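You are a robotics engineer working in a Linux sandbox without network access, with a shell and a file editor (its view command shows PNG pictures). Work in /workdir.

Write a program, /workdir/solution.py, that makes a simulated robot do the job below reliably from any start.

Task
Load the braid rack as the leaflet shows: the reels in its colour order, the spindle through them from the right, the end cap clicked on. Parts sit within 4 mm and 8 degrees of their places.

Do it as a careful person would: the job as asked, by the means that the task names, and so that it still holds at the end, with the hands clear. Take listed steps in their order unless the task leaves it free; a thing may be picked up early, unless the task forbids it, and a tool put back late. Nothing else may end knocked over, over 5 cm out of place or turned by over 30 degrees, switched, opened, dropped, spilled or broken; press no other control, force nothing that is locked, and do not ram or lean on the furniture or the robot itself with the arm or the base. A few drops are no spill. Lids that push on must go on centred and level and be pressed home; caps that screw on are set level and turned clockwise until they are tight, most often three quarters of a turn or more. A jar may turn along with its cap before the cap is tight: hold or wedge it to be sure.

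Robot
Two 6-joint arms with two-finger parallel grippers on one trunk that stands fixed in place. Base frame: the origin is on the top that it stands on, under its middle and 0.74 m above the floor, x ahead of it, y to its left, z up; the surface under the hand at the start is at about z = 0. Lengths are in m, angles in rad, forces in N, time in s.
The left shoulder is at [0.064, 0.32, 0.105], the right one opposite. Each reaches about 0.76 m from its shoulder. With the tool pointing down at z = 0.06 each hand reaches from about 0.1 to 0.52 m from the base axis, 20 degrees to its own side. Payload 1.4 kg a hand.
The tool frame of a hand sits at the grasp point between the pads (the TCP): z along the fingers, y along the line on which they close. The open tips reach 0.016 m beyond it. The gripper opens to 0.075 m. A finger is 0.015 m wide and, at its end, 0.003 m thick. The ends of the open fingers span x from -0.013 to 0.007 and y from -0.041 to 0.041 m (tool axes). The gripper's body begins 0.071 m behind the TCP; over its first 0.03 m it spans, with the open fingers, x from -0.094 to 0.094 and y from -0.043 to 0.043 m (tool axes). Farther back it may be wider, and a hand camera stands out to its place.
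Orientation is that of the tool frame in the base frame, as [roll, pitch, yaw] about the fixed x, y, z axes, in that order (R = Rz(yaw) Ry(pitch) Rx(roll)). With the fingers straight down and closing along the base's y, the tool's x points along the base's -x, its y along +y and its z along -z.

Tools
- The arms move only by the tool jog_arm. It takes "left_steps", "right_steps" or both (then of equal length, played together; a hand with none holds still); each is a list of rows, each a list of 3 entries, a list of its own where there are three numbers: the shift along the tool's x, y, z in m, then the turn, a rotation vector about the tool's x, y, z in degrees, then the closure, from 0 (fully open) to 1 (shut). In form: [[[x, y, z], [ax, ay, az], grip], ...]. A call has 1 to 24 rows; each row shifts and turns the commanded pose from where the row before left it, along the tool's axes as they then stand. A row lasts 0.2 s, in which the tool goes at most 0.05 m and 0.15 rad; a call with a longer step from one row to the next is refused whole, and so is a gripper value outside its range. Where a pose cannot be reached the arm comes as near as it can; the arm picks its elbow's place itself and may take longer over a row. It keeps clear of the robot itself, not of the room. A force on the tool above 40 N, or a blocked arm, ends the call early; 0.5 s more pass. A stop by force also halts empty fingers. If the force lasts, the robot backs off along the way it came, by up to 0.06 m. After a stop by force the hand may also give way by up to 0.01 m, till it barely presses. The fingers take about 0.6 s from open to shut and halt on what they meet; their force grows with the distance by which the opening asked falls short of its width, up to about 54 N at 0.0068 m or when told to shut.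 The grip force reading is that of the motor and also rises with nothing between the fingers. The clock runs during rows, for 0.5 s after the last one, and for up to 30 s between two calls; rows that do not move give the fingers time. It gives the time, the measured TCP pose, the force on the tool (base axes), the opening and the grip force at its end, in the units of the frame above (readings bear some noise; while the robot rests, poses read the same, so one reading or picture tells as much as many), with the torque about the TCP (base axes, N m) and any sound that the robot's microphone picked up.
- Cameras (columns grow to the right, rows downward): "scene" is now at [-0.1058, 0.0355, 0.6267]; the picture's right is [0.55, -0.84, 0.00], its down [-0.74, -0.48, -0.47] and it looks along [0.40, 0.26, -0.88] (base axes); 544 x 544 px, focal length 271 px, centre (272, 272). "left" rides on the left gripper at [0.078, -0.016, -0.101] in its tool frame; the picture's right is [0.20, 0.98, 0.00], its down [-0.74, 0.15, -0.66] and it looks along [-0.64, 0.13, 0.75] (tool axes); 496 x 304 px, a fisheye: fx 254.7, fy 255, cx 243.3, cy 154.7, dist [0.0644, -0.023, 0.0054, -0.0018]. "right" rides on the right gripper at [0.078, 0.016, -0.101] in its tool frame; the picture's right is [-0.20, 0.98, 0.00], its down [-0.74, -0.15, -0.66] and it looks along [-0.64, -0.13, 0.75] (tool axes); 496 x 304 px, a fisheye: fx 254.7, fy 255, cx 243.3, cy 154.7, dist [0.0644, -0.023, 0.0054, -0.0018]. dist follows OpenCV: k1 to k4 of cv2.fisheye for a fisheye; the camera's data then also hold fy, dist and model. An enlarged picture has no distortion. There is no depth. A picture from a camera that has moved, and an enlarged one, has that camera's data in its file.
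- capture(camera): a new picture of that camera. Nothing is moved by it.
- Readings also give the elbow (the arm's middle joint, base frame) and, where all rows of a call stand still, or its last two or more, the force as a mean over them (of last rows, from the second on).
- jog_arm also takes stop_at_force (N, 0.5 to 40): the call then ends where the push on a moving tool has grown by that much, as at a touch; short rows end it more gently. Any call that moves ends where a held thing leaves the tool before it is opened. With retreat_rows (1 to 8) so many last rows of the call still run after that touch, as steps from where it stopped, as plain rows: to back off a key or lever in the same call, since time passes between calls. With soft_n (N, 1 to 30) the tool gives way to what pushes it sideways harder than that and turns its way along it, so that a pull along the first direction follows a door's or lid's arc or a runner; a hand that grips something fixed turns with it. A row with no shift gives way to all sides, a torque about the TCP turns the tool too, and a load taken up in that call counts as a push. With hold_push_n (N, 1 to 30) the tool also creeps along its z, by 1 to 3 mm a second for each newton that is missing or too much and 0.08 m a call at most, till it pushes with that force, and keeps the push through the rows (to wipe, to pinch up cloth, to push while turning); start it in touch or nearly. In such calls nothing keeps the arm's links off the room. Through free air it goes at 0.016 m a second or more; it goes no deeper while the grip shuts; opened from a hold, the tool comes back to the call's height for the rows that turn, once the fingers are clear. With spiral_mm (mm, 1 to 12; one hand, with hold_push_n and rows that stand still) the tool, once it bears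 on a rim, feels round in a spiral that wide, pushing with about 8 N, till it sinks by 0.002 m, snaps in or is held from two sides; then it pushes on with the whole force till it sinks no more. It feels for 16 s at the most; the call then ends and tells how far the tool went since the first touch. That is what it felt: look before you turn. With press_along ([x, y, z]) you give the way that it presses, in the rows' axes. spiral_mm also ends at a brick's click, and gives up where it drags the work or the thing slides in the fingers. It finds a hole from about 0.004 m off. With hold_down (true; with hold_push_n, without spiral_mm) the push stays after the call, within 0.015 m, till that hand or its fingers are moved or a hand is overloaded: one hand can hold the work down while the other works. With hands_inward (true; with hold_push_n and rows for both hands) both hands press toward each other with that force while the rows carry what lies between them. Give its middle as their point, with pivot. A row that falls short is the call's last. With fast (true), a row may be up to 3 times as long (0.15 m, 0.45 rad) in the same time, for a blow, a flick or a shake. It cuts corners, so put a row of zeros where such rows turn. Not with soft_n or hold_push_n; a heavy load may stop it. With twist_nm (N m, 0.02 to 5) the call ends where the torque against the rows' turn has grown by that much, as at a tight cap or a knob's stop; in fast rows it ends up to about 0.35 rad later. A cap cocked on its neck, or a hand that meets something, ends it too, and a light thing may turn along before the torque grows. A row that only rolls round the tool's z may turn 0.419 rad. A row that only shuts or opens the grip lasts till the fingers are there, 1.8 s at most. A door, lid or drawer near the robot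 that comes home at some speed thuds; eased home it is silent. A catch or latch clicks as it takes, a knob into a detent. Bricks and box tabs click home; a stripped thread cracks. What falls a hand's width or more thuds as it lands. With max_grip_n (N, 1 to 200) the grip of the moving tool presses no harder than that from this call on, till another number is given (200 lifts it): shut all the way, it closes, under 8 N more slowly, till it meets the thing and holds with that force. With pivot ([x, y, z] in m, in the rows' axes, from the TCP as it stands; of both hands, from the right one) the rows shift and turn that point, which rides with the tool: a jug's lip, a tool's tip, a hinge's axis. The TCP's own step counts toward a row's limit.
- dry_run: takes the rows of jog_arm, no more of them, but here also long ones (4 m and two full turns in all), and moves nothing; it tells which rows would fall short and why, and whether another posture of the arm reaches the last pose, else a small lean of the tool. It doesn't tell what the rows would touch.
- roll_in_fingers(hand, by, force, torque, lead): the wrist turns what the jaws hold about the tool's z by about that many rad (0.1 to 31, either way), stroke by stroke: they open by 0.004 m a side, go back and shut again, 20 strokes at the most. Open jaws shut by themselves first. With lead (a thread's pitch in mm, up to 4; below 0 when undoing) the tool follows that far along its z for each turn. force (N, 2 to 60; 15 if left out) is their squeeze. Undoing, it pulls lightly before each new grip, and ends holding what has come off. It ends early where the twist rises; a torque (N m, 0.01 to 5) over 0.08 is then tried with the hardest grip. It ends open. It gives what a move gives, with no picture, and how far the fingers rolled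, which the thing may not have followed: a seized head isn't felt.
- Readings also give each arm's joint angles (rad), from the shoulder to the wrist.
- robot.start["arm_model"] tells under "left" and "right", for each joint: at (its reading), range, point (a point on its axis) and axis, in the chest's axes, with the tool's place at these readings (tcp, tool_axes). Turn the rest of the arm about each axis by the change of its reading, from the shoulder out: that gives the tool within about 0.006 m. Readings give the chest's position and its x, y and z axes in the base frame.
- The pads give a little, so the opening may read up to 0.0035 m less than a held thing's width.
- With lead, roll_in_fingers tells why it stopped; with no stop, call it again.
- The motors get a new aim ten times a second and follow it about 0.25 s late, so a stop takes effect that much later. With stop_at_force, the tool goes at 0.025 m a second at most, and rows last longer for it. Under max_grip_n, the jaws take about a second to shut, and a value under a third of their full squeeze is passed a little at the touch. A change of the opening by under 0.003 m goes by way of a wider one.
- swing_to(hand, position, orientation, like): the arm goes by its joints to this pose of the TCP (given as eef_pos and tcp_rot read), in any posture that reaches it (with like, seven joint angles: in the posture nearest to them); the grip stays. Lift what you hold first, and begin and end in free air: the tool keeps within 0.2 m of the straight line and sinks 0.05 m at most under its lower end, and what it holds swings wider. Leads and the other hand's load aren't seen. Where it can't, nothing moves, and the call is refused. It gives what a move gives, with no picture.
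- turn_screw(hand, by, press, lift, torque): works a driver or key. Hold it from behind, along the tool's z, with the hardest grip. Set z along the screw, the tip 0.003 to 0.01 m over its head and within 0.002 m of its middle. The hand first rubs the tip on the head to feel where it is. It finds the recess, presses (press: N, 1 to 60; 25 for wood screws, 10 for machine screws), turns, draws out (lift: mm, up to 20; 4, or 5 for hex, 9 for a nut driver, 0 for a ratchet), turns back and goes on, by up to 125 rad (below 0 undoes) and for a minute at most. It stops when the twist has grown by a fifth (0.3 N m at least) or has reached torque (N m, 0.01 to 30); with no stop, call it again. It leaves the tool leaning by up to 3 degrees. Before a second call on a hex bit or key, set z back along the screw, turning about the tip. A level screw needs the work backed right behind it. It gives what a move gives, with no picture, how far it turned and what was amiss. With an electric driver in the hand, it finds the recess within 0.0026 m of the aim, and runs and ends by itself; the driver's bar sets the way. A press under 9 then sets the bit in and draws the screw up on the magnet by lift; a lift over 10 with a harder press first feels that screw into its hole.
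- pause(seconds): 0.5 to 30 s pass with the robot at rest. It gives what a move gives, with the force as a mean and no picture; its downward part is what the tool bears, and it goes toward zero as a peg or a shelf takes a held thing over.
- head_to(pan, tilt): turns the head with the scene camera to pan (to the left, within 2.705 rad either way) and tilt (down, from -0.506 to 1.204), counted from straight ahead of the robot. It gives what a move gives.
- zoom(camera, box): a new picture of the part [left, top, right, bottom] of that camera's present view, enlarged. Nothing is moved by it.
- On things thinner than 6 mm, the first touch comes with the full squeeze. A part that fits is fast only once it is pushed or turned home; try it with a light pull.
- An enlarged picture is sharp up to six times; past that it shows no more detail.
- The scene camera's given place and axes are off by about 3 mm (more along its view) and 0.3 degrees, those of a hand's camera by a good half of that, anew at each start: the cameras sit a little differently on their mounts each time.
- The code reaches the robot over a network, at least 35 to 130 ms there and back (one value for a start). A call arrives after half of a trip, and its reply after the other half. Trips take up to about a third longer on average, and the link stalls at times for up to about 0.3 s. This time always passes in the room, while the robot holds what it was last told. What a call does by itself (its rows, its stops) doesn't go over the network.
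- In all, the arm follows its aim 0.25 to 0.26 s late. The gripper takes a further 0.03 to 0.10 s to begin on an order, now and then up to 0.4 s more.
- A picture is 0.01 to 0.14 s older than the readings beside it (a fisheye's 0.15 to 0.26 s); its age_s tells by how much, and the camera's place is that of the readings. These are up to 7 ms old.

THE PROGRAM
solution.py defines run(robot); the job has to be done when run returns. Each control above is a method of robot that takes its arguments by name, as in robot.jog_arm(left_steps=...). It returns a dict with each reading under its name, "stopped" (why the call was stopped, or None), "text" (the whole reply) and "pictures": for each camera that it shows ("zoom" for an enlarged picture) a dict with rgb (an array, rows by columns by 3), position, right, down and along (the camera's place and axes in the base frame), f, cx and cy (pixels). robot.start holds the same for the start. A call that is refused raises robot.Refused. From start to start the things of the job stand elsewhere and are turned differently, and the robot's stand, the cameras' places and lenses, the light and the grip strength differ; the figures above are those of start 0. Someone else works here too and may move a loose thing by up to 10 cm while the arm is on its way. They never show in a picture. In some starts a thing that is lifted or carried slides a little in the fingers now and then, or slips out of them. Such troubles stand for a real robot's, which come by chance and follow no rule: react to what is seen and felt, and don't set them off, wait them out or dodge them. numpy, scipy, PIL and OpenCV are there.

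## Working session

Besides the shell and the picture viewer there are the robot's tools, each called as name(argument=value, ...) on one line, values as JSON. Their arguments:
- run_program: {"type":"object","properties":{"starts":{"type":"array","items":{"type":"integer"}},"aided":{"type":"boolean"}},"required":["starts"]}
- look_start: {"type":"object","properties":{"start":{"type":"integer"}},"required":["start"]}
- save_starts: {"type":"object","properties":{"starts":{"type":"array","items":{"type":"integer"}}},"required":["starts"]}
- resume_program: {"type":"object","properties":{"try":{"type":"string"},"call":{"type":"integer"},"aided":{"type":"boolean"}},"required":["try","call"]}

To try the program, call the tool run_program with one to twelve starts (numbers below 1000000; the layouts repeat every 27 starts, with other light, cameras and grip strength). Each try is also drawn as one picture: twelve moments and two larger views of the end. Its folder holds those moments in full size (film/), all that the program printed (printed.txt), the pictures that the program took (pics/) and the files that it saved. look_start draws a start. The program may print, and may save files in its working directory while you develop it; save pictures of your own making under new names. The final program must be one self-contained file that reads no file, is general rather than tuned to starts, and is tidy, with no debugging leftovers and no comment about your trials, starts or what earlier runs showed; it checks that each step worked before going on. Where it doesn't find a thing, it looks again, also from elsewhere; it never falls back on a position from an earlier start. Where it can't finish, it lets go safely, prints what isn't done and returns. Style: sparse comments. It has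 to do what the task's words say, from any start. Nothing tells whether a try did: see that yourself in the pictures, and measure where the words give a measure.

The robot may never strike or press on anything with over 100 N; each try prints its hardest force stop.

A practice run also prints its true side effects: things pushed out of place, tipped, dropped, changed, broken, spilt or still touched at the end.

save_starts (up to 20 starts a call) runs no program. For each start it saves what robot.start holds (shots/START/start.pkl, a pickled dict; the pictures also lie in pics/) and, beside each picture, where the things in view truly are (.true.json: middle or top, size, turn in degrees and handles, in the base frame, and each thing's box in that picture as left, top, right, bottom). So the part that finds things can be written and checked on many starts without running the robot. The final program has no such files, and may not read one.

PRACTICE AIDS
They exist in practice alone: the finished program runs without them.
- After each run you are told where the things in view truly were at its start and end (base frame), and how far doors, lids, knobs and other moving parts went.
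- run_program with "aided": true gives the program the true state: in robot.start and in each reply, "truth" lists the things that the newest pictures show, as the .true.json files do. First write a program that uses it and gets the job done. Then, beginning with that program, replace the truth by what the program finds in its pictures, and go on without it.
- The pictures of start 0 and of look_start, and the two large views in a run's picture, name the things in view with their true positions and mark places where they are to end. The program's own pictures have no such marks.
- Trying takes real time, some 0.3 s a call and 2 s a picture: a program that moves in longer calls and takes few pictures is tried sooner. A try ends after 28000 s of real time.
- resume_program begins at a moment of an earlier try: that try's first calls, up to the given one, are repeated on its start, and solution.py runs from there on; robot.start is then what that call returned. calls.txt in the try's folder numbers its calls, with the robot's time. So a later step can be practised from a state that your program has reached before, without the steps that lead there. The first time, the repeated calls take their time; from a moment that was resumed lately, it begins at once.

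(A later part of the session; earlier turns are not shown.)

View /workdir/m.png

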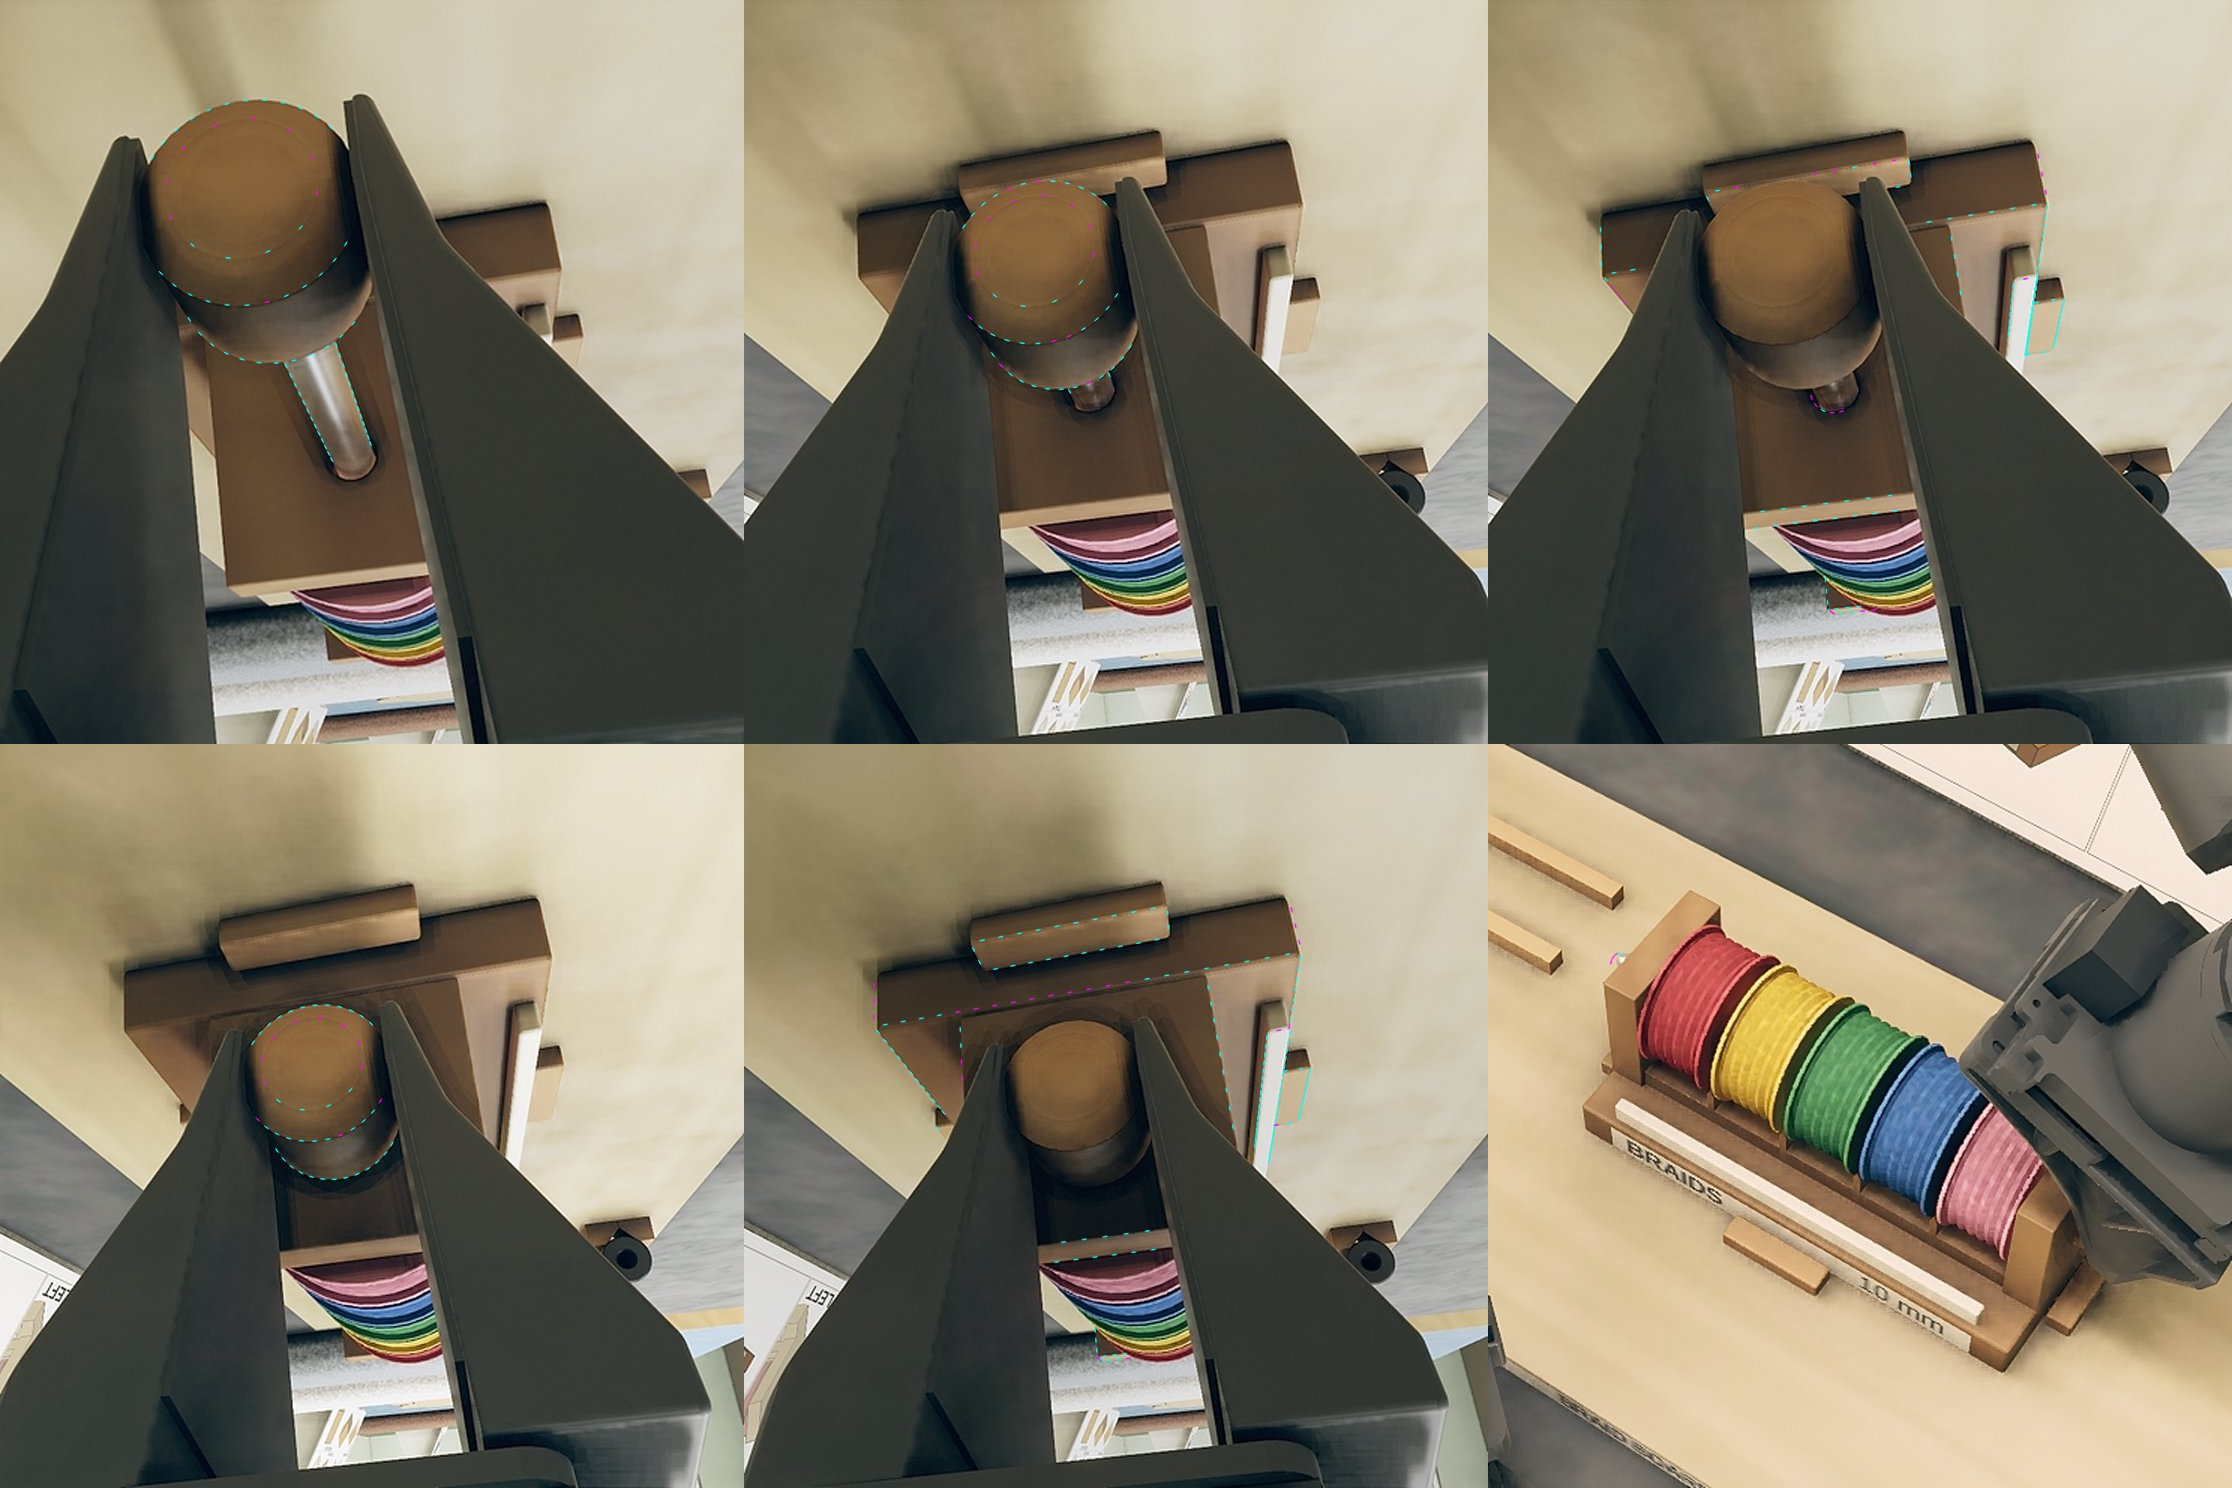

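```bash
cd /workdir; ls dev runs; wc -l dev/*.py; cat dev/build.sh dev/lg.sh
```

```text
dev:
base0.py
base1.py
build.sh
cal1.pkl
cal1.py
cal2.py
cal3.py
cal3_1.pkl
cal3_2.pkl
cal3_3.pkl
cal4.py
e1.py
e2.py
e3.py
e4.py
e5.py
fr1.py
geo_f.py
geo_f2.py
geo_parts.py
geo_rack.py
geo_s.py
lg.sh
p1_geom.py
p2_vision.py
p3_arm.py
p4_find.py
p5_job.py
p9_debug.py
pts.py
rackT.pkl
t_reach.py
t_reach2.py
util.py
x1.py
x2.py
x3.py
x4.py

runs:
003_start0
004_start0
005_start0
006_start0
007_start1
007_start2
007_start3
008_start2
009_start2
010_start2
011_start2
012_start2
   58 dev/base0.py
   85 dev/base1.py
   15 dev/cal1.py
   23 dev/cal2.py
   21 dev/cal3.py
   26 dev/cal4.py
   19 dev/e1.py
   23 dev/e2.py
   29 dev/e3.py
   19 dev/e4.py
   58 dev/e5.py
   24 dev/fr1.py
   12 dev/geo_f.py
   42 dev/geo_f2.py
   39 dev/geo_parts.py
   40 dev/geo_rack.py
   17 dev/geo_s.py
  253 dev/p1_geom.py
  155 dev/p2_vision.py
  208 dev/p3_arm.py
    0 dev/p4_find.py
  152 dev/p5_job.py
   78 dev/p9_debug.py
   14 dev/pts.py
   16 dev/t_reach.py
   10 dev/t_reach2.py
   50 dev/util.py
   17 dev/x1.py
   38 dev/x2.py
   25 dev/x3.py
   16 dev/x4.py
 1582 total
#!/bin/sh
cd /workdir/dev && cat p1_geom.py p2_vision.py p3_arm.py p4_find.py p5_job.py "$@" > ../solution.py && python3 -m py_compile ../solution.py && wc -l ../solution.py
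#!/bin/sh
# lg.sh RUN [from] : condensed log
python3 - "$@" <<'P'
import sys,re,glob
d=glob.glob('/workdir/runs/'+sys.argv[1]+'*')[0];lo=int(sys.argv[2]) if len(sys.argv)>2 else 0;hi=int(sys.argv[3]) if len(sys.argv)>3 else 10**6;n=0
for l in open(d+'/log.txt'):
    m=re.match(r'(\d+) t',l)
    if m:n=int(m.group(1))
    if not lo<=n<=hi or 'settle' in l and 'settled False' not in l:continue
    if 'truth' in l[:9]:
        l=re.sub(r"\('braid reel', \(0.289, [0-9.]+, 0.041\)[^)]*\)|\('braid reel', \(0.259, [0-9.]+, 0.05[78]\)[^)]*\)|\('end cap', \(0.154, 0.45, 0.033\)[^)]*\)",'',l);l=re.sub(' +',' ',l)
        if '(' not in l:continue
    l=re.sub(r' sd\[[^]]*\]| [0-9.]+s (observe|measure).*|<_run_code| gf [0-9.]+','',l);l=re.sub(r'(?<=\S) +',' ',l).replace('[ ','[')
    print(l.rstrip()[:200])
P
```

```bash
cd /workdir; cat dev/p1_geom.py dev/p2_vision.py
```

```text
"""Loads the braid rack: reels in the leaflet's order, spindle from the right, end cap from the left."""
import itertools
import re

import cv2
import numpy as np
from scipy import ndimage
from scipy.linalg import block_diag
from scipy.spatial import ConvexHull
from scipy.spatial.transform import Rotation

MM = 0.001
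DEG = np.pi / 180
EX, EY, EZ = np.eye(3)


# ---------------------------------------------------------------- frames

def unit(v):
    return v / (np.linalg.norm(v, axis=-1, keepdims=True) + 1e-12)


def rot(v):
    return cv2.Rodrigues(np.asarray(v, float))[0]


def rotvec(R):
    return Rotation.from_matrix(R).as_rotvec()


def frame(p=(0, 0, 0), R=None):
    T = np.eye(4)
    T[:3, 3] = p
    if R is not None:
        T[:3, :3] = R
    return T


def inv(T):
    return frame(-T[:3, :3].T @ T[:3, 3], T[:3, :3].T)


def apply(T, P):
    return np.asarray(P) @ T[:3, :3].T + T[:3, 3]


def shifted(T, d):
    return frame(T[:3, 3] + d, T[:3, :3])


def nudged(T, x):
    """T moved by a shift and a rotation vector given in its own axes."""
    return T @ frame(x[:3], rot(x[3:]))


def offset(A, B):
    D = inv(A) @ B
    return np.r_[D[:3, 3], rotvec(D[:3, :3])]


def axis_frame(p, axis, up=EZ):
    """Frame with y along the axis and z as near to up as can be."""
    y = unit(np.asarray(axis, float))
    x = np.cross(y, up)
    x = unit(x if np.linalg.norm(x) > 0.05 else np.cross(y, EY))
    return frame(p, np.c_[x, y, np.cross(x, y)])


def spread(shift_mm, turn_deg):
    """Covariance of a pose, in its own axes."""
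    return np.diag(np.square(np.r_[np.ones(3) * shift_mm * MM, np.ones(3) * turn_deg * DEG]))


def weights(*sigmas):
    return np.diag(1 / np.square(np.hstack(sigmas)))


# ---------------------------------------------------------------- shapes

class Shape:
    """Edges to look for and convex solids that hide them; lengths are given in mm."""

    def __init__(self):
        self.creases = np.zeros((0, 13))
        self.barrels = []
        self.solids = []

    def solid(self, corners):
        planes = ConvexHull(np.asarray(corners, float) * MM).equations
        self.solids.append(np.unique(planes.round(6), axis=0))

    def crease(self, P, tangent, n1, n2, radius=0.0):
        parts = [np.broadcast_to(a, P.shape) for a in (P * MM, tangent, n1, n2)]
        self.creases = np.r_[self.creases, np.c_[(*parts, np.full(len(P), radius * MM))]]

    def line(self, a, b, n1, n2, radius=0.0, count=None):
        a, b = np.array(a, float), np.array(b, float)
        n = count or max(1, round(np.linalg.norm(b - a) / 4))
        s = (np.arange(n)[:, None] + 0.5) / n
        self.crease(a + s * (b - a), unit(b - a), unit(np.array(n1, float)), unit(np.array(n2, float)), radius)

    def box(self, xs, ys, zs, radius=0.0, upright=True):
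        """A box that stands on something: its top and upright edges."""
        self.solid(list(itertools.product(xs, ys, zs)))
        x0, x1, y0, y1 = min(xs) + radius, max(xs) - radius, min(ys) + radius, max(ys) - radius
        top = zs[1] - radius
        for x, n in ((x0, -EX), (x1, EX)):
            self.line((x, y0, top), (x, y1, top), n, EZ, radius)
        for y, n in ((y0, -EY), (y1, EY)):
            self.line((x0, y, top), (x1, y, top), n, EZ, radius)
            for x, m in ((x0, -EX), (x1, EX)) if upright else ():
                self.line((x, y, zs[0] + 2), (x, y, top), n, m, radius)

    def ring(self, y, r, n1, n2, count=32, centre=(0, 0, 0)):
        """A circle about y; n1 and n2 are the (radial, axial) normals of the faces that meet in it."""
        a = (np.arange(count) + 0.5) * 2 * np.pi / count
        out = np.c_[np.cos(a), 0 * a, np.sin(a)]
        self.crease(out * r + EY * y + centre, np.cross(out, EY),
                    unit(out * n1[0] + EY * n1[1]), unit(out * n2[0] + EY * n2[1]))

    def barrel(self, ys, rs, count=0):
        """A cylinder or cone about y, with so many points on each of its two outlines."""
        a = np.arange(16) * np.pi / 8
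        self.solid([(r * np.cos(t), y, r * np.sin(t)) for y, r in zip(ys, rs) for t in a])
        if count:
            s = (np.arange(count) + 0.5) / count
            self.barrels.append((np.interp(s, (0, 1), ys) * MM, np.interp(s, (0, 1), rs) * MM,
                                 (rs[1] - rs[0]) / (ys[1] - ys[0])))

    def edges(self, eye):
        """Points and tangents of the edges that face an eye, and which of them face it at all."""
        P, tangent, n1, n2, radius = np.split(self.creases, (3, 6, 9, 12), axis=1)
        sight = unit(eye - P)
        f1, f2 = (n1 * sight).sum(1), (n2 * sight).sum(1)
        side = unit(np.cross(tangent, sight))
        side *= np.sign((side * (n1 + n2)).sum(1))[:, None]
        P = P + radius * np.where((f1 * f2 < 0)[:, None], side, unit(n1 + n2))
        points, tangents, facing = [P], [tangent], [np.maximum(f1, f2) > 0.03]
        far = np.hypot(eye[0], eye[2]) + 1e-9
        for y, r, slope in self.barrels:
            c = (r + slope * (eye[1] - y)) / far
            for sign in (-1, 1):
                a = np.arctan2(eye[2], eye[0]) + sign * np.arccos(np.clip(c, -1, 1))
                out = np.c_[np.cos(a), 0 * a, np.sin(a)]
                points.append(out * r[:, None] + EY * y[:, None])
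                tangents.append(unit(EY + slope * out))
                facing.append(np.abs(c) < 0.98)
        return np.vstack(points), np.vstack(tangents), np.hstack(facing)

    def hides(self, eye, P, margin=-0.3 * MM):
        """Which points lie behind the solids, these being grown by the margin."""
        hidden = np.zeros(len(P), bool)
        for planes in self.solids:
            a = planes[:, :3] @ eye + planes[:, 3] - margin
            b = (P - eye) @ planes[:, :3].T
            t = -a / np.where(np.abs(b) < 1e-12, 1e-12, b)
            enter = np.where(b < 0, t, 0).max(1).clip(0)
            leave = np.where(b >= 0, t, 1).min(1).clip(None, 1)
            hidden |= enter < leave
        return hidden

    def distance(self, P):
        return min((P @ planes[:, :3].T + planes[:, 3]).max(1).min() for planes in self.solids)

    def corners(self):
        """The corners of a box round the shape."""
        P = self.creases[:, :3]
        return np.array(list(itertools.product(*zip(P.min(0), P.max(0)))))


# Parts have their axis along y; the rack's origin is under its middle, the others' at their middles.
RACK_HALF, RACK_INSIDE, POCKET_PITCH = 90 * MM, 76 * MM, 31 * MM
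HOLE_HEIGHT, SEAT_HEIGHT = 46.6 * MM, 45.2 * MM
REEL_RADIUS, REEL_HALF = 26.5 * MM, 13 * MM
SPINDLE_HALF, KNOB_LENGTH, CAP_HALF = 109 * MM, 24 * MM, 12 * MM


def rack_shape():
    s = Shape()
    s.box((-45.3, 45.3), (-90, 90), (0, 15), 0.8)
    s.box((-42.6, -37.5), (-76, 76), (15, 24), 0.5, upright=False)
    for k in (-1, 1):
        s.box((-26, 26), (k * 76, k * 90), (15, 68), 0.8)
        for y, n in ((90, k), (76, -k)):
            s.ring(k * y, 4.5, (0, n), (0, n), 16, (0, 0, HOLE_HEIGHT / MM))
        s.box((k * 16, k * 24), (-76, 76), (15, 24), upright=False)
        s.box((k * 45.8, k * 56.1), (-20, 20), (0, 6.7), 0.8, upright=False)
        s.box((-20, 20), (k * 90.6, k * 101.1), (0, 6.7), 0.8, upright=False)
    for y in np.arange(-1.5, 2) * POCKET_PITCH / MM:
        s.solid([(x, y + d, z) for x in (-24, 24) for d, z in ((-1.5, 15), (1.5, 15), (-1.5, 31), (1.5, 31), (0, 35))])
        s.line((-24, y, 35.1), (24, y, 35.1), (0, 1, 1), (0, -1, 1))
    return s


def reel_shape():
    s = Shape()
    for k in (-1, 1):
        s.ring(k * 12.9, 26.5, (1, 0), (0, k), 48)
        s.ring(k * 11.45, 26.5, (1, 0), (0, -k), 48)
        s.ring(k * 12.9, 7, (0, k), (0, k), 16)
        s.barrel((k * 11.45, k * 12.9), (26.5, 26.5))
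    s.barrel((-11.45, 11.45), (24.9, 24.9), 6)
    return s


def cap_shape():
    s = Shape()
    s.barrel((-12, -11), (11, 12))
    s.barrel((-11, 9), (12, 12), 10)
    s.barrel((9, 12), (12, 9), 2)
    s.ring(-12, 5.2, (0, -1), (0, -1), 12)
    s.ring(-12, 11, (0, -1), (1, -1))
    s.ring(-11, 12, (1, 0), (1, -1))
    s.ring(9, 12, (1, 0), (1, 1))
    s.ring(12, 9, (0, 1), (1, 1))
    return s


def spindle_shape():
    s = Shape()
    s.barrel((-109, -106), (8, 12), 2)
    s.barrel((-106, -86.7), (12, 12), 8)
    s.barrel((-86.7, -85.2), (12, 10.6))
    s.barrel((-85.2, 106.5), (3.95, 3.95), 40)
    s.barrel((106.5, 109), (3.95, 2.4), 2)
    s.ring(-109, 8, (0, -1), (3, -4), 12)
    s.ring(-106, 12, (1, 0), (3, -4), 36)
    s.ring(-86.7, 12, (1, 0), (1, 1), 36)
    s.ring(106.5, 3.95, (1, 0), (5, 3), 28)
    s.ring(109, 2.4, (0, 1), (5, 3), 8)
    return s


def hand_shape(gap):
    """The fingers and the gripper's body, in the tool frame."""
    s = Shape()
    for k in (-1, 1):
        def at(x, thick, z):
            return x, k * (gap / MM / 2 + thick), z
        out = k * EY
        s.line(at(-8, 0, 14), at(-42.5, 1.3, -28), -out, (-1, 0, 1), count=14)
        s.line(at(-4.4, 0, 16), at(5.2, 0, 16), -out, EZ, count=3)
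        s.line(at(6.7, 0.5, 16), at(6.7, 2.5, 16), EZ, EX, count=2)
        s.line(at(6.7, 3.1, 14), at(7, 7.5, -11.3), out, EX, count=10)
        s.line(at(7, 7.5, -11.3), at(7.3, 23.4, -50), out, EX, count=12)
        knee = [at(6.7, 1, -11.3), at(6.7, 7.2, -11.3), at(-28, 1.2, -11.3), at(-28, 3, -11.3)]
        s.solid(knee + [at(x, t, 15.7) for x in (-5.9, 6.4) for t in (0.3, 2.5)])
        s.solid(knee + [at(x, t, -64) for x in (-70, 7) for t in (2, 24)] + [at(7, 23, -50)])
    s.solid(list(itertools.product((-94, 12), (-48, 48), (-140, -63))))
    return s


RACK, REEL, CAP, SPINDLE = rack_shape(), reel_shape(), cap_shape(), spindle_shape()


# ---------------------------------------------------------------- fitting shapes to pictures

class View:
    """A picture without distortion, its camera's pose and the things that stand in the way."""

    def __init__(self, picture, source='scene'):
        self.source = source
        self.f, self.centre = picture['f'], np.array([picture['cx'], picture['cy']]) - 0.5
        axes = np.c_[picture['right'], picture['down'], picture['along']]
        self.pose = frame(picture['position'], Rotation.from_matrix(axes).as_matrix())
        self.rgb = np.asarray(picture['rgb'])
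        self.size = len(self.rgb)
        self.smooth = cv2.GaussianBlur(self.rgb.astype(np.float32), (0, 0), 0.7)
        self.screens = []
        self._maps = None

    def pixel(self, X):
        C = apply(inv(self.pose), X)
        return self.centre + self.f * C[..., :2] / np.maximum(C[..., 2:], 1e-3)

    def ray(self, uv):
        d = (np.asarray(uv, float) - self.centre) / self.f
        return unit(np.concatenate([d, np.ones_like(d[..., :1])], -1) @ self.pose[:3, :3].T)

    def on_level(self, uv, z):
        d = self.ray(uv)
        return self.pose[:3, 3] + d * (z - self.pose[2, 3]) / d[..., 2:]

    def sample(self, uv, image=None):
        uv = uv.astype(np.float32)
        return cv2.remap(self.smooth if image is None else image, uv[..., 0], uv[..., 1], cv2.INTER_LINEAR,
                         borderMode=cv2.BORDER_REPLICATE)

    def outline(self, shape, T, border=4):
        """The shape's edge points that show: their places in its frame, pixels, normals and numbers."""
        eye = apply(inv(T), self.pose[:3, 3])
        P, tangent, seen = shape.edges(eye)
        X = apply(T, P)
        uv = self.pixel(X)
        along = self.pixel(apply(T, P + tangent * 1e-4)) - uv
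        depth = (X - self.pose[:3, 3]) @ self.pose[:3, 2]
        seen &= (uv.min(1) > border) & (uv.max(1) < self.size - 1 - border) & (depth > 0.02)
        seen &= np.linalg.norm(along, axis=1) * depth > 0.15e-4 * self.f
        k = np.flatnonzero(seen)
        k = k[~shape.hides(eye, P[k])]
        for other, pose, margin in self.screens:
            if other is not shape or np.abs(offset(pose, T)[:3]).max() > 12 * MM:
                back = inv(pose)
                k = k[~other.hides(apply(back, self.pose[:3, 3]), apply(back, X[k]), margin)]
        return P[k], uv[k], unit(along[k]) @ [[0, 1], [-1, 0]], k

    def nearest_edges(self, uv, normal, reach):
        """For each point, the distance along its normal to the likeliest edge, and that edge's strength."""
        steps = np.arange(-int(reach) - 3, int(reach) + 4)
        line = uv[:, None] + steps[:, None] * normal[:, None]
        side = (normal @ [[0, 1], [-1, 0]])[:, None]
        profile = sum(self.sample(line + s * side) for s in (-3, -1.5, 0, 1.5, 3)) / 5
        level = ndimage.uniform_filter1d(profile.mean(2), 7, axis=1)[:, 1:-1]
        g = contrast(profile[:, 2:] - profile[:, :-2], level)
        left, mid, right = g[:, :-2], g[:, 1:-1], g[:, 2:]
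        at = steps[2:-2] + 0.5 * (right - left) / np.maximum(2 * mid - left - right, 1e-6)
        strength = mid ** 2 / (mid ** 2 + 0.07 ** 2)
        merit = np.where((mid >= left) & (mid > right), strength * np.sqrt(mid) * np.exp(-(at / reach) ** 2), 0)
        best = (np.arange(len(uv)), merit.argmax(1))
        found = merit[best] > 0
        return np.where(found, at[best], 0), np.where(found, strength[best], 0)

    def edge_maps(self):
        """Blurred edge strength at half size, for eight directions."""
        if self._maps is None:
            half = cv2.resize(self.smooth, None, fx=0.5, fy=0.5, interpolation=cv2.INTER_AREA)
            gx, gy = (cv2.Sobel(half, cv2.CV_32F, *d) / 4 for d in ((1, 0), (0, 1)))
            level = cv2.blur(half.mean(2), (5, 5))
            g = np.array([contrast(gx * np.cos(a) + gy * np.sin(a), level) for a in np.arange(8) * np.pi / 8])
            top = g.max(0)
            g = top ** 2 / (top ** 2 + 0.15 ** 2) * (g / (top + 1e-6)) ** 6
            self._maps = [cv2.GaussianBlur(m, (0, 0), 1.2) - 0.7 * cv2.GaussianBlur(m, (0, 0), 6) for m in g]
        return self._maps

    def best_shifts(self, uv, normal, reach, count):
        """The shifts in pixels that lay an outline best on the picture's edges, with their merit."""
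        r = int(reach / 2) + 1
        maps = [np.pad(m, r + 1) for m in self.edge_maps()]
        bins = np.round(np.arctan2(normal[:, 1], normal[:, 0]) * 8 / np.pi).astype(int) % 8
        total = np.zeros((2 * r + 1, 2 * r + 1))
        for (u, v), b in zip(np.round((uv - 0.5) / 2).astype(int) + 1, bins):
            total += maps[b][v:v + 2 * r + 1, u:u + 2 * r + 1]
        peaks = np.argwhere(total == ndimage.maximum_filter(total, 5))
        peaks = sorted(peaks, key=lambda p: -total[tuple(p)])[:count]
        return [(total[tuple(p)] / np.sqrt(len(uv) + 20), 2.0 * (p[::-1] - r)) for p in peaks]


def contrast(step, level):
    grey = step.mean(-1, keepdims=True)
    return np.sqrt(grey[..., 0] ** 2 + 2 * np.square(step - grey).sum(-1)) / (level + 40)


class Fit:
    """A shape's pose as pictures show it; support counts the edge points that were found where they belong."""

    def __init__(self, pose, info=np.zeros((6, 6)), support=0.0, points=0, surprise=0.0):
        self.pose, self.info, self.support, self.surprise = pose, info, support, surprise
        self.share = support / max(points, 1)
        self.merit = support * self.share * (1 - min(surprise / 200, 0.5))


def edge_equations(view, shape, T, reach):
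    P, uv, normal, _ = view.outline(shape, T)
    if len(P) == 0:
        return np.zeros((0, 6)), np.zeros(0), np.zeros(0)
    gap, strength = view.nearest_edges(uv, normal, reach)
    M = inv(view.pose) @ T
    C = apply(M, P)
    g = np.c_[normal, -(normal * C[:, :2]).sum(1) / C[:, 2]] * view.f / C[:, 2:] @ M[:3, :3]
    return np.c_[g, np.cross(P, g)], gap, strength


def refine(shape, views, T, guess, doubt, reaches=(8, 6, 4, 3, 2.5, 2.5)):
    """Moves a pose from T till the shape's edges lie on the pictures'; doubt is the guess's covariance."""
    trust = np.linalg.inv(doubt)
    for reach in reaches:
        J, gap, strength = (np.concatenate(a) for a in zip(*(edge_equations(v, shape, T, reach) for v in views)))
        pull, x, width = offset(T, guess), np.zeros(6), max(0.3 * reach, 0.7)
        for _ in range(4):
            w = strength / (1 + ((gap - J @ x) / width) ** 2) ** 2 / (2 * width) ** 2
            info = J.T @ (J * w[:, None])
            x = np.linalg.solve(info + trust, J.T @ (w * gap) + trust @ pull)
        T = nudged(T, x)
    support = (strength * np.exp(-0.5 * (gap - J @ x) ** 2)).sum()
    return Fit(T, info, support, len(gap), offset(guess, T) @ trust @ offset(guess, T))


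def search(shape, views, guesses, doubt, samples=12, keep=4, kicks=4):
    """The best fit within the doubt of any of the guesses."""
    view, rng, trials = views[0], np.random.default_rng(0), []
    eye, root = view.pose[:3, 3], np.linalg.cholesky(doubt)
    for guess in guesses:
        far = np.linalg.norm(guess[:3, 3] - eye)
        reach = min(4 + 3 * np.sqrt(np.linalg.eigvalsh(doubt[:3, :3])[-1]) * view.f / far, 0.4 * view.size)
        for k in range(samples):
            T = nudged(guess, root @ rng.normal(size=6) * (k > 0))
            T[:3, 3] = eye + unit(guess[:3, 3] - eye) * np.linalg.norm(T[:3, 3] - eye)
            _, uv, normal, _ = view.outline(shape, T)
            for merit, shift in view.best_shifts(uv, normal, reach, 2) if len(uv) >= 12 else ():
                middle = uv.mean(0)
                trials.append((merit, shifted(T, (view.ray(middle + shift) - view.ray(middle)) * far), guess))
    trials = sorted(trials, key=lambda t: -t[0])[:keep] + [(0, guesses[0], guesses[0])]
    best, guess = max(((refine(shape, views, T, g, doubt), g) for _, T, g in trials), key=lambda f: f[0].merit)
    for _ in range(kicks):
        loose = np.linalg.cholesky(np.linalg.inv(best.info / (best.support + 1) + np.linalg.inv(doubt)))
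        fit = refine(shape, views, nudged(best.pose, loose @ rng.normal(size=6)), guess, doubt, (6, 4, 3, 2.5, 2.5))
        best = max(best, fit, key=lambda f: f.merit)
    return best
```

```bash
cd /workdir; cat dev/p3_arm.py
```

```text
# ---------------------------------------------------------------- arms

class Trouble(Exception):
    """A step that did not work."""


class Arm:
    """An arm whose poses are true ones: what its readings are off by is learnt from its camera."""

    # Errors of the joints' zeros, of their play, of the camera's mount, of the arm's foot and of the held part.
    OFFSET, PLAY, MOUNT, FOOT, HOLD = (slice(k, k + 6) for k in range(0, 30, 6))
    PLAY_SIZE = 0.22 * DEG
    BACKLASH = np.array([0.05, 0, 0, 0.1, 0.2, 0.28]) * DEG

    def __init__(self, robot, side):
        self.robot, self.side, start = robot, side, robot.start
        model = start['arm_model'][side]
        chest = frame(start['chest position'], np.transpose(start['chest axes']))
        self.real = np.linalg.norm(model['axis'], axis=1) > 0.5
        self.at, self.limits = np.array(model['at'])[self.real], np.array(model['range'])[self.real].T
        self.pivots = apply(chest, model['point'])[self.real]
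        self.axes = unit(model['axis'] @ chest[:3, :3].T)[self.real]
        self.home = chest @ frame(model['tcp'], Rotation.from_matrix(np.transpose(model['tool_axes'])).as_matrix())
        self.errors = np.zeros(30)
        self.doubt = block_diag(np.eye(6) * (2 * DEG) ** 2, np.eye(6) * self.PLAY_SIZE ** 2,
                                spread(1.8, 0.2), spread(6, 0.6), spread(0, 0))
        self.q, self.slack, self.grip, self.hold = self.at, np.zeros(6), 0.0, np.eye(4)
        self.take(start)
        self.command = self.read
        self.lens = start['pictures'][side]
        self.mount = inv(self.read) @ View(self.lens).pose

    def take(self, reply):
        q = np.array(reply[self.side + '_joint angles'])[self.real]
        travel = np.abs(q - self.q)
        kept = np.ones(30)
        kept[self.PLAY] = np.exp(-travel / 0.05)
        fresh = (1 - kept ** 2) * self.PLAY_SIZE ** 2
        fresh[self.OFFSET] = (0.4 * DEG) ** 2 * travel.max()
        self.errors, self.doubt = self.errors * kept, self.doubt * np.outer(kept, kept) + np.diag(fresh)
        self.slack = np.clip(self.slack - (q - self.q), -self.BACKLASH, self.BACKLASH)
        self.q, self.reply = q, reply
        self.read = frame(reply[self.side + '_eef_pos'],
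                          Rotation.from_euler('xyz', reply[self.side + '_tcp_rot']).as_matrix())
        self.rounding = inv(self.forward(q)[0]) @ self.read
        self.gap, self.force = reply[self.side + '_finger_gap'], np.array(reply[self.side + '_wrist_force'])

    def forward(self, q):
        """The tool's pose at these joint angles, and its Jacobian."""
        T, lines = np.eye(4), []
        for pivot, axis, angle in zip(self.pivots, self.axes, q - self.at):
            lines.append((apply(T, pivot), T[:3, :3] @ axis))
            R = rot(axis * angle)
            T = T @ frame(pivot - R @ pivot, R)
        T = T @ self.home
        pivots, axes = np.swapaxes(lines, 0, 1)
        return T, np.c_[np.cross(axes, T[:3, 3] - pivots), axes].T

    def true_pose(self, q, errors=None):
        errors = self.errors if errors is None else errors
        q = q + errors[self.OFFSET] + errors[self.PLAY] + self.slack
        return nudged(np.eye(4), errors[self.FOOT]) @ self.forward(q)[0]

    def solve(self, goal):
        """The joint readings for a true pose, and how far they stay from their limits (below 0: out of reach)."""
        goal = inv(nudged(np.eye(4), self.errors[self.FOOT])) @ goal
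        bearing = [np.arctan2(*(T[1::-1, 3] - self.pivots[0, 1::-1])) for T in (goal, self.home)]
        q = np.r_[self.at[0] + (bearing[0] - bearing[1]) * self.axes[0, 2], self.at[1:5], 0]
        for _ in range(40):
            T, J = self.forward(q)
            miss = np.r_[goal[:3, 3] - T[:3, 3], rotvec(goal[:3, :3] @ T[:3, :3].T)]
            if np.abs(miss).max() < 2e-5:
                break
            step = np.linalg.solve(J.T @ J + 1e-5 * np.eye(6), J.T @ miss)
            q = q + step * min(1, 0.5 / np.abs(step).max())
        q = q - self.errors[self.OFFSET] - self.errors[self.PLAY] - self.slack
        return q, min((q - self.limits[0]).min(), (self.limits[1] - q).min()) - 10 * np.abs(miss).max()

    def tool_by(self, errors):
        return self.true_pose(self.q, errors) @ self.rounding

    def camera_by(self, errors):
        return self.tool_by(errors) @ nudged(self.mount, errors[self.MOUNT])

    def part_by(self, errors):
        return self.tool_by(errors) @ nudged(self.hold, errors[self.HOLD])

    tool = property(lambda self: self.tool_by(self.errors))
    camera = property(lambda self: self.camera_by(self.errors))
    part = property(lambda self: self.part_by(self.errors))

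    def carry(self, pose, doubt):
        """Takes it that the hand holds a round part at about this pose."""
        self.hold = inv(self.tool) @ axis_frame(pose[:3, 3], pose[:3, 1])
        self.errors[self.HOLD] = self.doubt[self.HOLD] = self.doubt[:, self.HOLD] = 0
        self.doubt[self.HOLD, self.HOLD] = doubt

    def tool_for(self, pose):
        """The tool's pose that brings the held part to this one."""
        return pose @ inv(self.hold @ nudged(np.eye(4), self.errors[self.HOLD] * (1, 1, 1, 1, 0, 1)))

    def rows(self, aims, pace):
        """Rows that take the commanded pose through the aims, given as the readings would give them."""
        rows = []
        for aim in aims:
            x = offset(self.command, aim)
            n = int(max(np.linalg.norm(x[:3]) / pace, np.linalg.norm(x[3:]) / min(5 * pace, 0.14))) + 1
            rows += [[(rot(-x[3:] * k / n) @ x[:3] / n).tolist(), (x[3:] / n / DEG).tolist(), self.grip]
                     for k in range(n)]
            self.command = aim
        return rows

    def play(self, aims, pace=0.035, rest=1, **options):
        """Goes through the aims; tells whether it got to their end."""
        rows = self.rows(aims + [aims[-1]] * rest, pace)
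        for k in range(0, len(rows), 24):
            reply = self.robot.jog_arm(**{self.side + '_steps': rows[k:k + 24]}, **options)
            self.take(reply)
            if reply['stopped'] or re.search('short|out of reach', reply['text']):
                self.command = self.read
                return False
        return True

    def aim(self, goal):
        return self.forward(np.clip(self.solve(goal)[0], self.limits[0] + 0.025, self.limits[1] - 0.025))[0]

    def move(self, goal, pace=0.035, **options):
        return self.play([self.aim(goal)], pace, **options)

    def travel(self, goal):
        """Swings over to a far pose by the joints, its height changing evenly."""
        q, z = self.solve(goal)[0], self.tool[2, 3]
        n, aims = int(np.abs(q - self.q).max() / 0.12) + 1, []
        for s in np.arange(1, n + 1) / n:
            T = self.true_pose(self.q + s * (q - self.q))
            T[2, 3] = z + s * (goal[2, 3] - z)
            aims.append(self.aim(T))
        return self.play(aims, 0.045)

    def miss(self, goal, point=(0, 0, 0)):
        """How far a point that rides on the tool is from where the goal would have it."""
        return apply(goal, point) - apply(self.tool, point)

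    def settle(self, goal, within=1 * MM, point=(0, 0, 0), tries=5):
        """Works against the joints' friction till the tool is at the goal."""
        for _ in range(tries):
            x = offset(self.tool, goal)
            if np.linalg.norm(self.miss(goal, point)) < within and np.linalg.norm(x[3:]) < 0.6 * DEG:
                return True
            self.play([nudged(self.command, 0.75 * x)])
        return np.linalg.norm(self.miss(goal, point)) < within

    def nudge(self, shift, point, **options):
        """Shifts a point on the tool by the three big joints alone; the wrist, which has most play, stays put."""
        T, J = self.forward(self.q)
        lever = T[:3, :3] @ point
        step = J[:, :3] @ np.linalg.solve(J[:3, :3] + np.cross(J[3:, :3].T, lever).T, shift)
        return self.play([frame(self.command[:3, 3] + step[:3], rot(step[3:]) @ self.command[:3, :3])], **options)

    def set_grip(self, gap, **options):
        self.grip = float(np.clip(1 - gap / 0.0752, 0, 1))
        self.play([self.command], **options)

    def look(self, points, border=6):
        """An enlarged picture that holds the points, as far as the camera's view does."""
        C = apply(inv(self.camera), points)
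        across = np.hypot(C[:, 0], C[:, 1]) + 1e-9
        angle = np.arctan2(across, C[:, 2]).clip(0, 1.2)
        angle *= np.polyval(np.r_[self.lens['dist'][::-1], 1], angle ** 2)
        uv = C[:, :2] * (angle / across)[:, None] * self.lens['f'] + (self.lens['cx'], self.lens['cy'])
        view = zoom(self.robot, self.side, uv, border, self.lens['rgb'].shape)
        view.pose = self.camera
        view.screens = [(hand_shape(self.gap), self.tool, 1.5 * MM)]
        return view

    def observe(self, view, shape, place, least=0.5):
        """Kalman step: a thing whose pose is place(errors) is sought in a view, and the errors are corrected."""
        own, pose, now = view.source == self.side, place(self.errors), self.camera

        def seeming(errors):
            return now @ inv(self.camera_by(errors)) @ place(errors) if own else place(errors)
        if own:
            view.pose, view.screens[0] = now, (view.screens[0][0], self.tool, 1.5 * MM)
        H = np.transpose([offset(pose, seeming(self.errors + d)) / 1e-5 for d in np.eye(30) * 1e-5])
        doubt = H @ self.doubt @ H.T + spread(0.25, 0.15)
        rough = np.sqrt(np.trace(doubt[3:, 3:])) > 2 * DEG
        fit = search(shape, [view], [pose], doubt, *((60, 10, 10) if rough and shape is RACK else (8, 3, 3)))
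        if fit.share < least or fit.support < 15:
            return False
        gain = self.doubt @ H.T
        self.errors = self.errors + gain @ np.linalg.solve(doubt, offset(pose, fit.pose))
        self.doubt = self.doubt - gain @ fit.info @ np.linalg.inv(np.eye(6) + doubt @ fit.info) @ gain.T
        self.doubt = (self.doubt + self.doubt.T) / 2
        if own:
            view.pose, view.screens[0] = self.camera, (view.screens[0][0], self.tool, 1.5 * MM)
        return True


def zoom(robot, camera, uv, border, shape):
    """The enlarged square of a camera's view that holds the pixels."""
    size = np.array(shape[1::-1])
    low, high = uv.min(0).clip(0, size), uv.max(0).clip(0, size)
    half = np.clip((high - low).max() / 2 + border, size.max() / 12, size.min() / 2)
    middle = np.clip((low + high) / 2, half, size - half)
    box = np.r_[middle - half, middle + half].round().astype(int).tolist()
    return View(robot.zoom(camera=camera, box=box)['pictures']['zoom'], camera)
```

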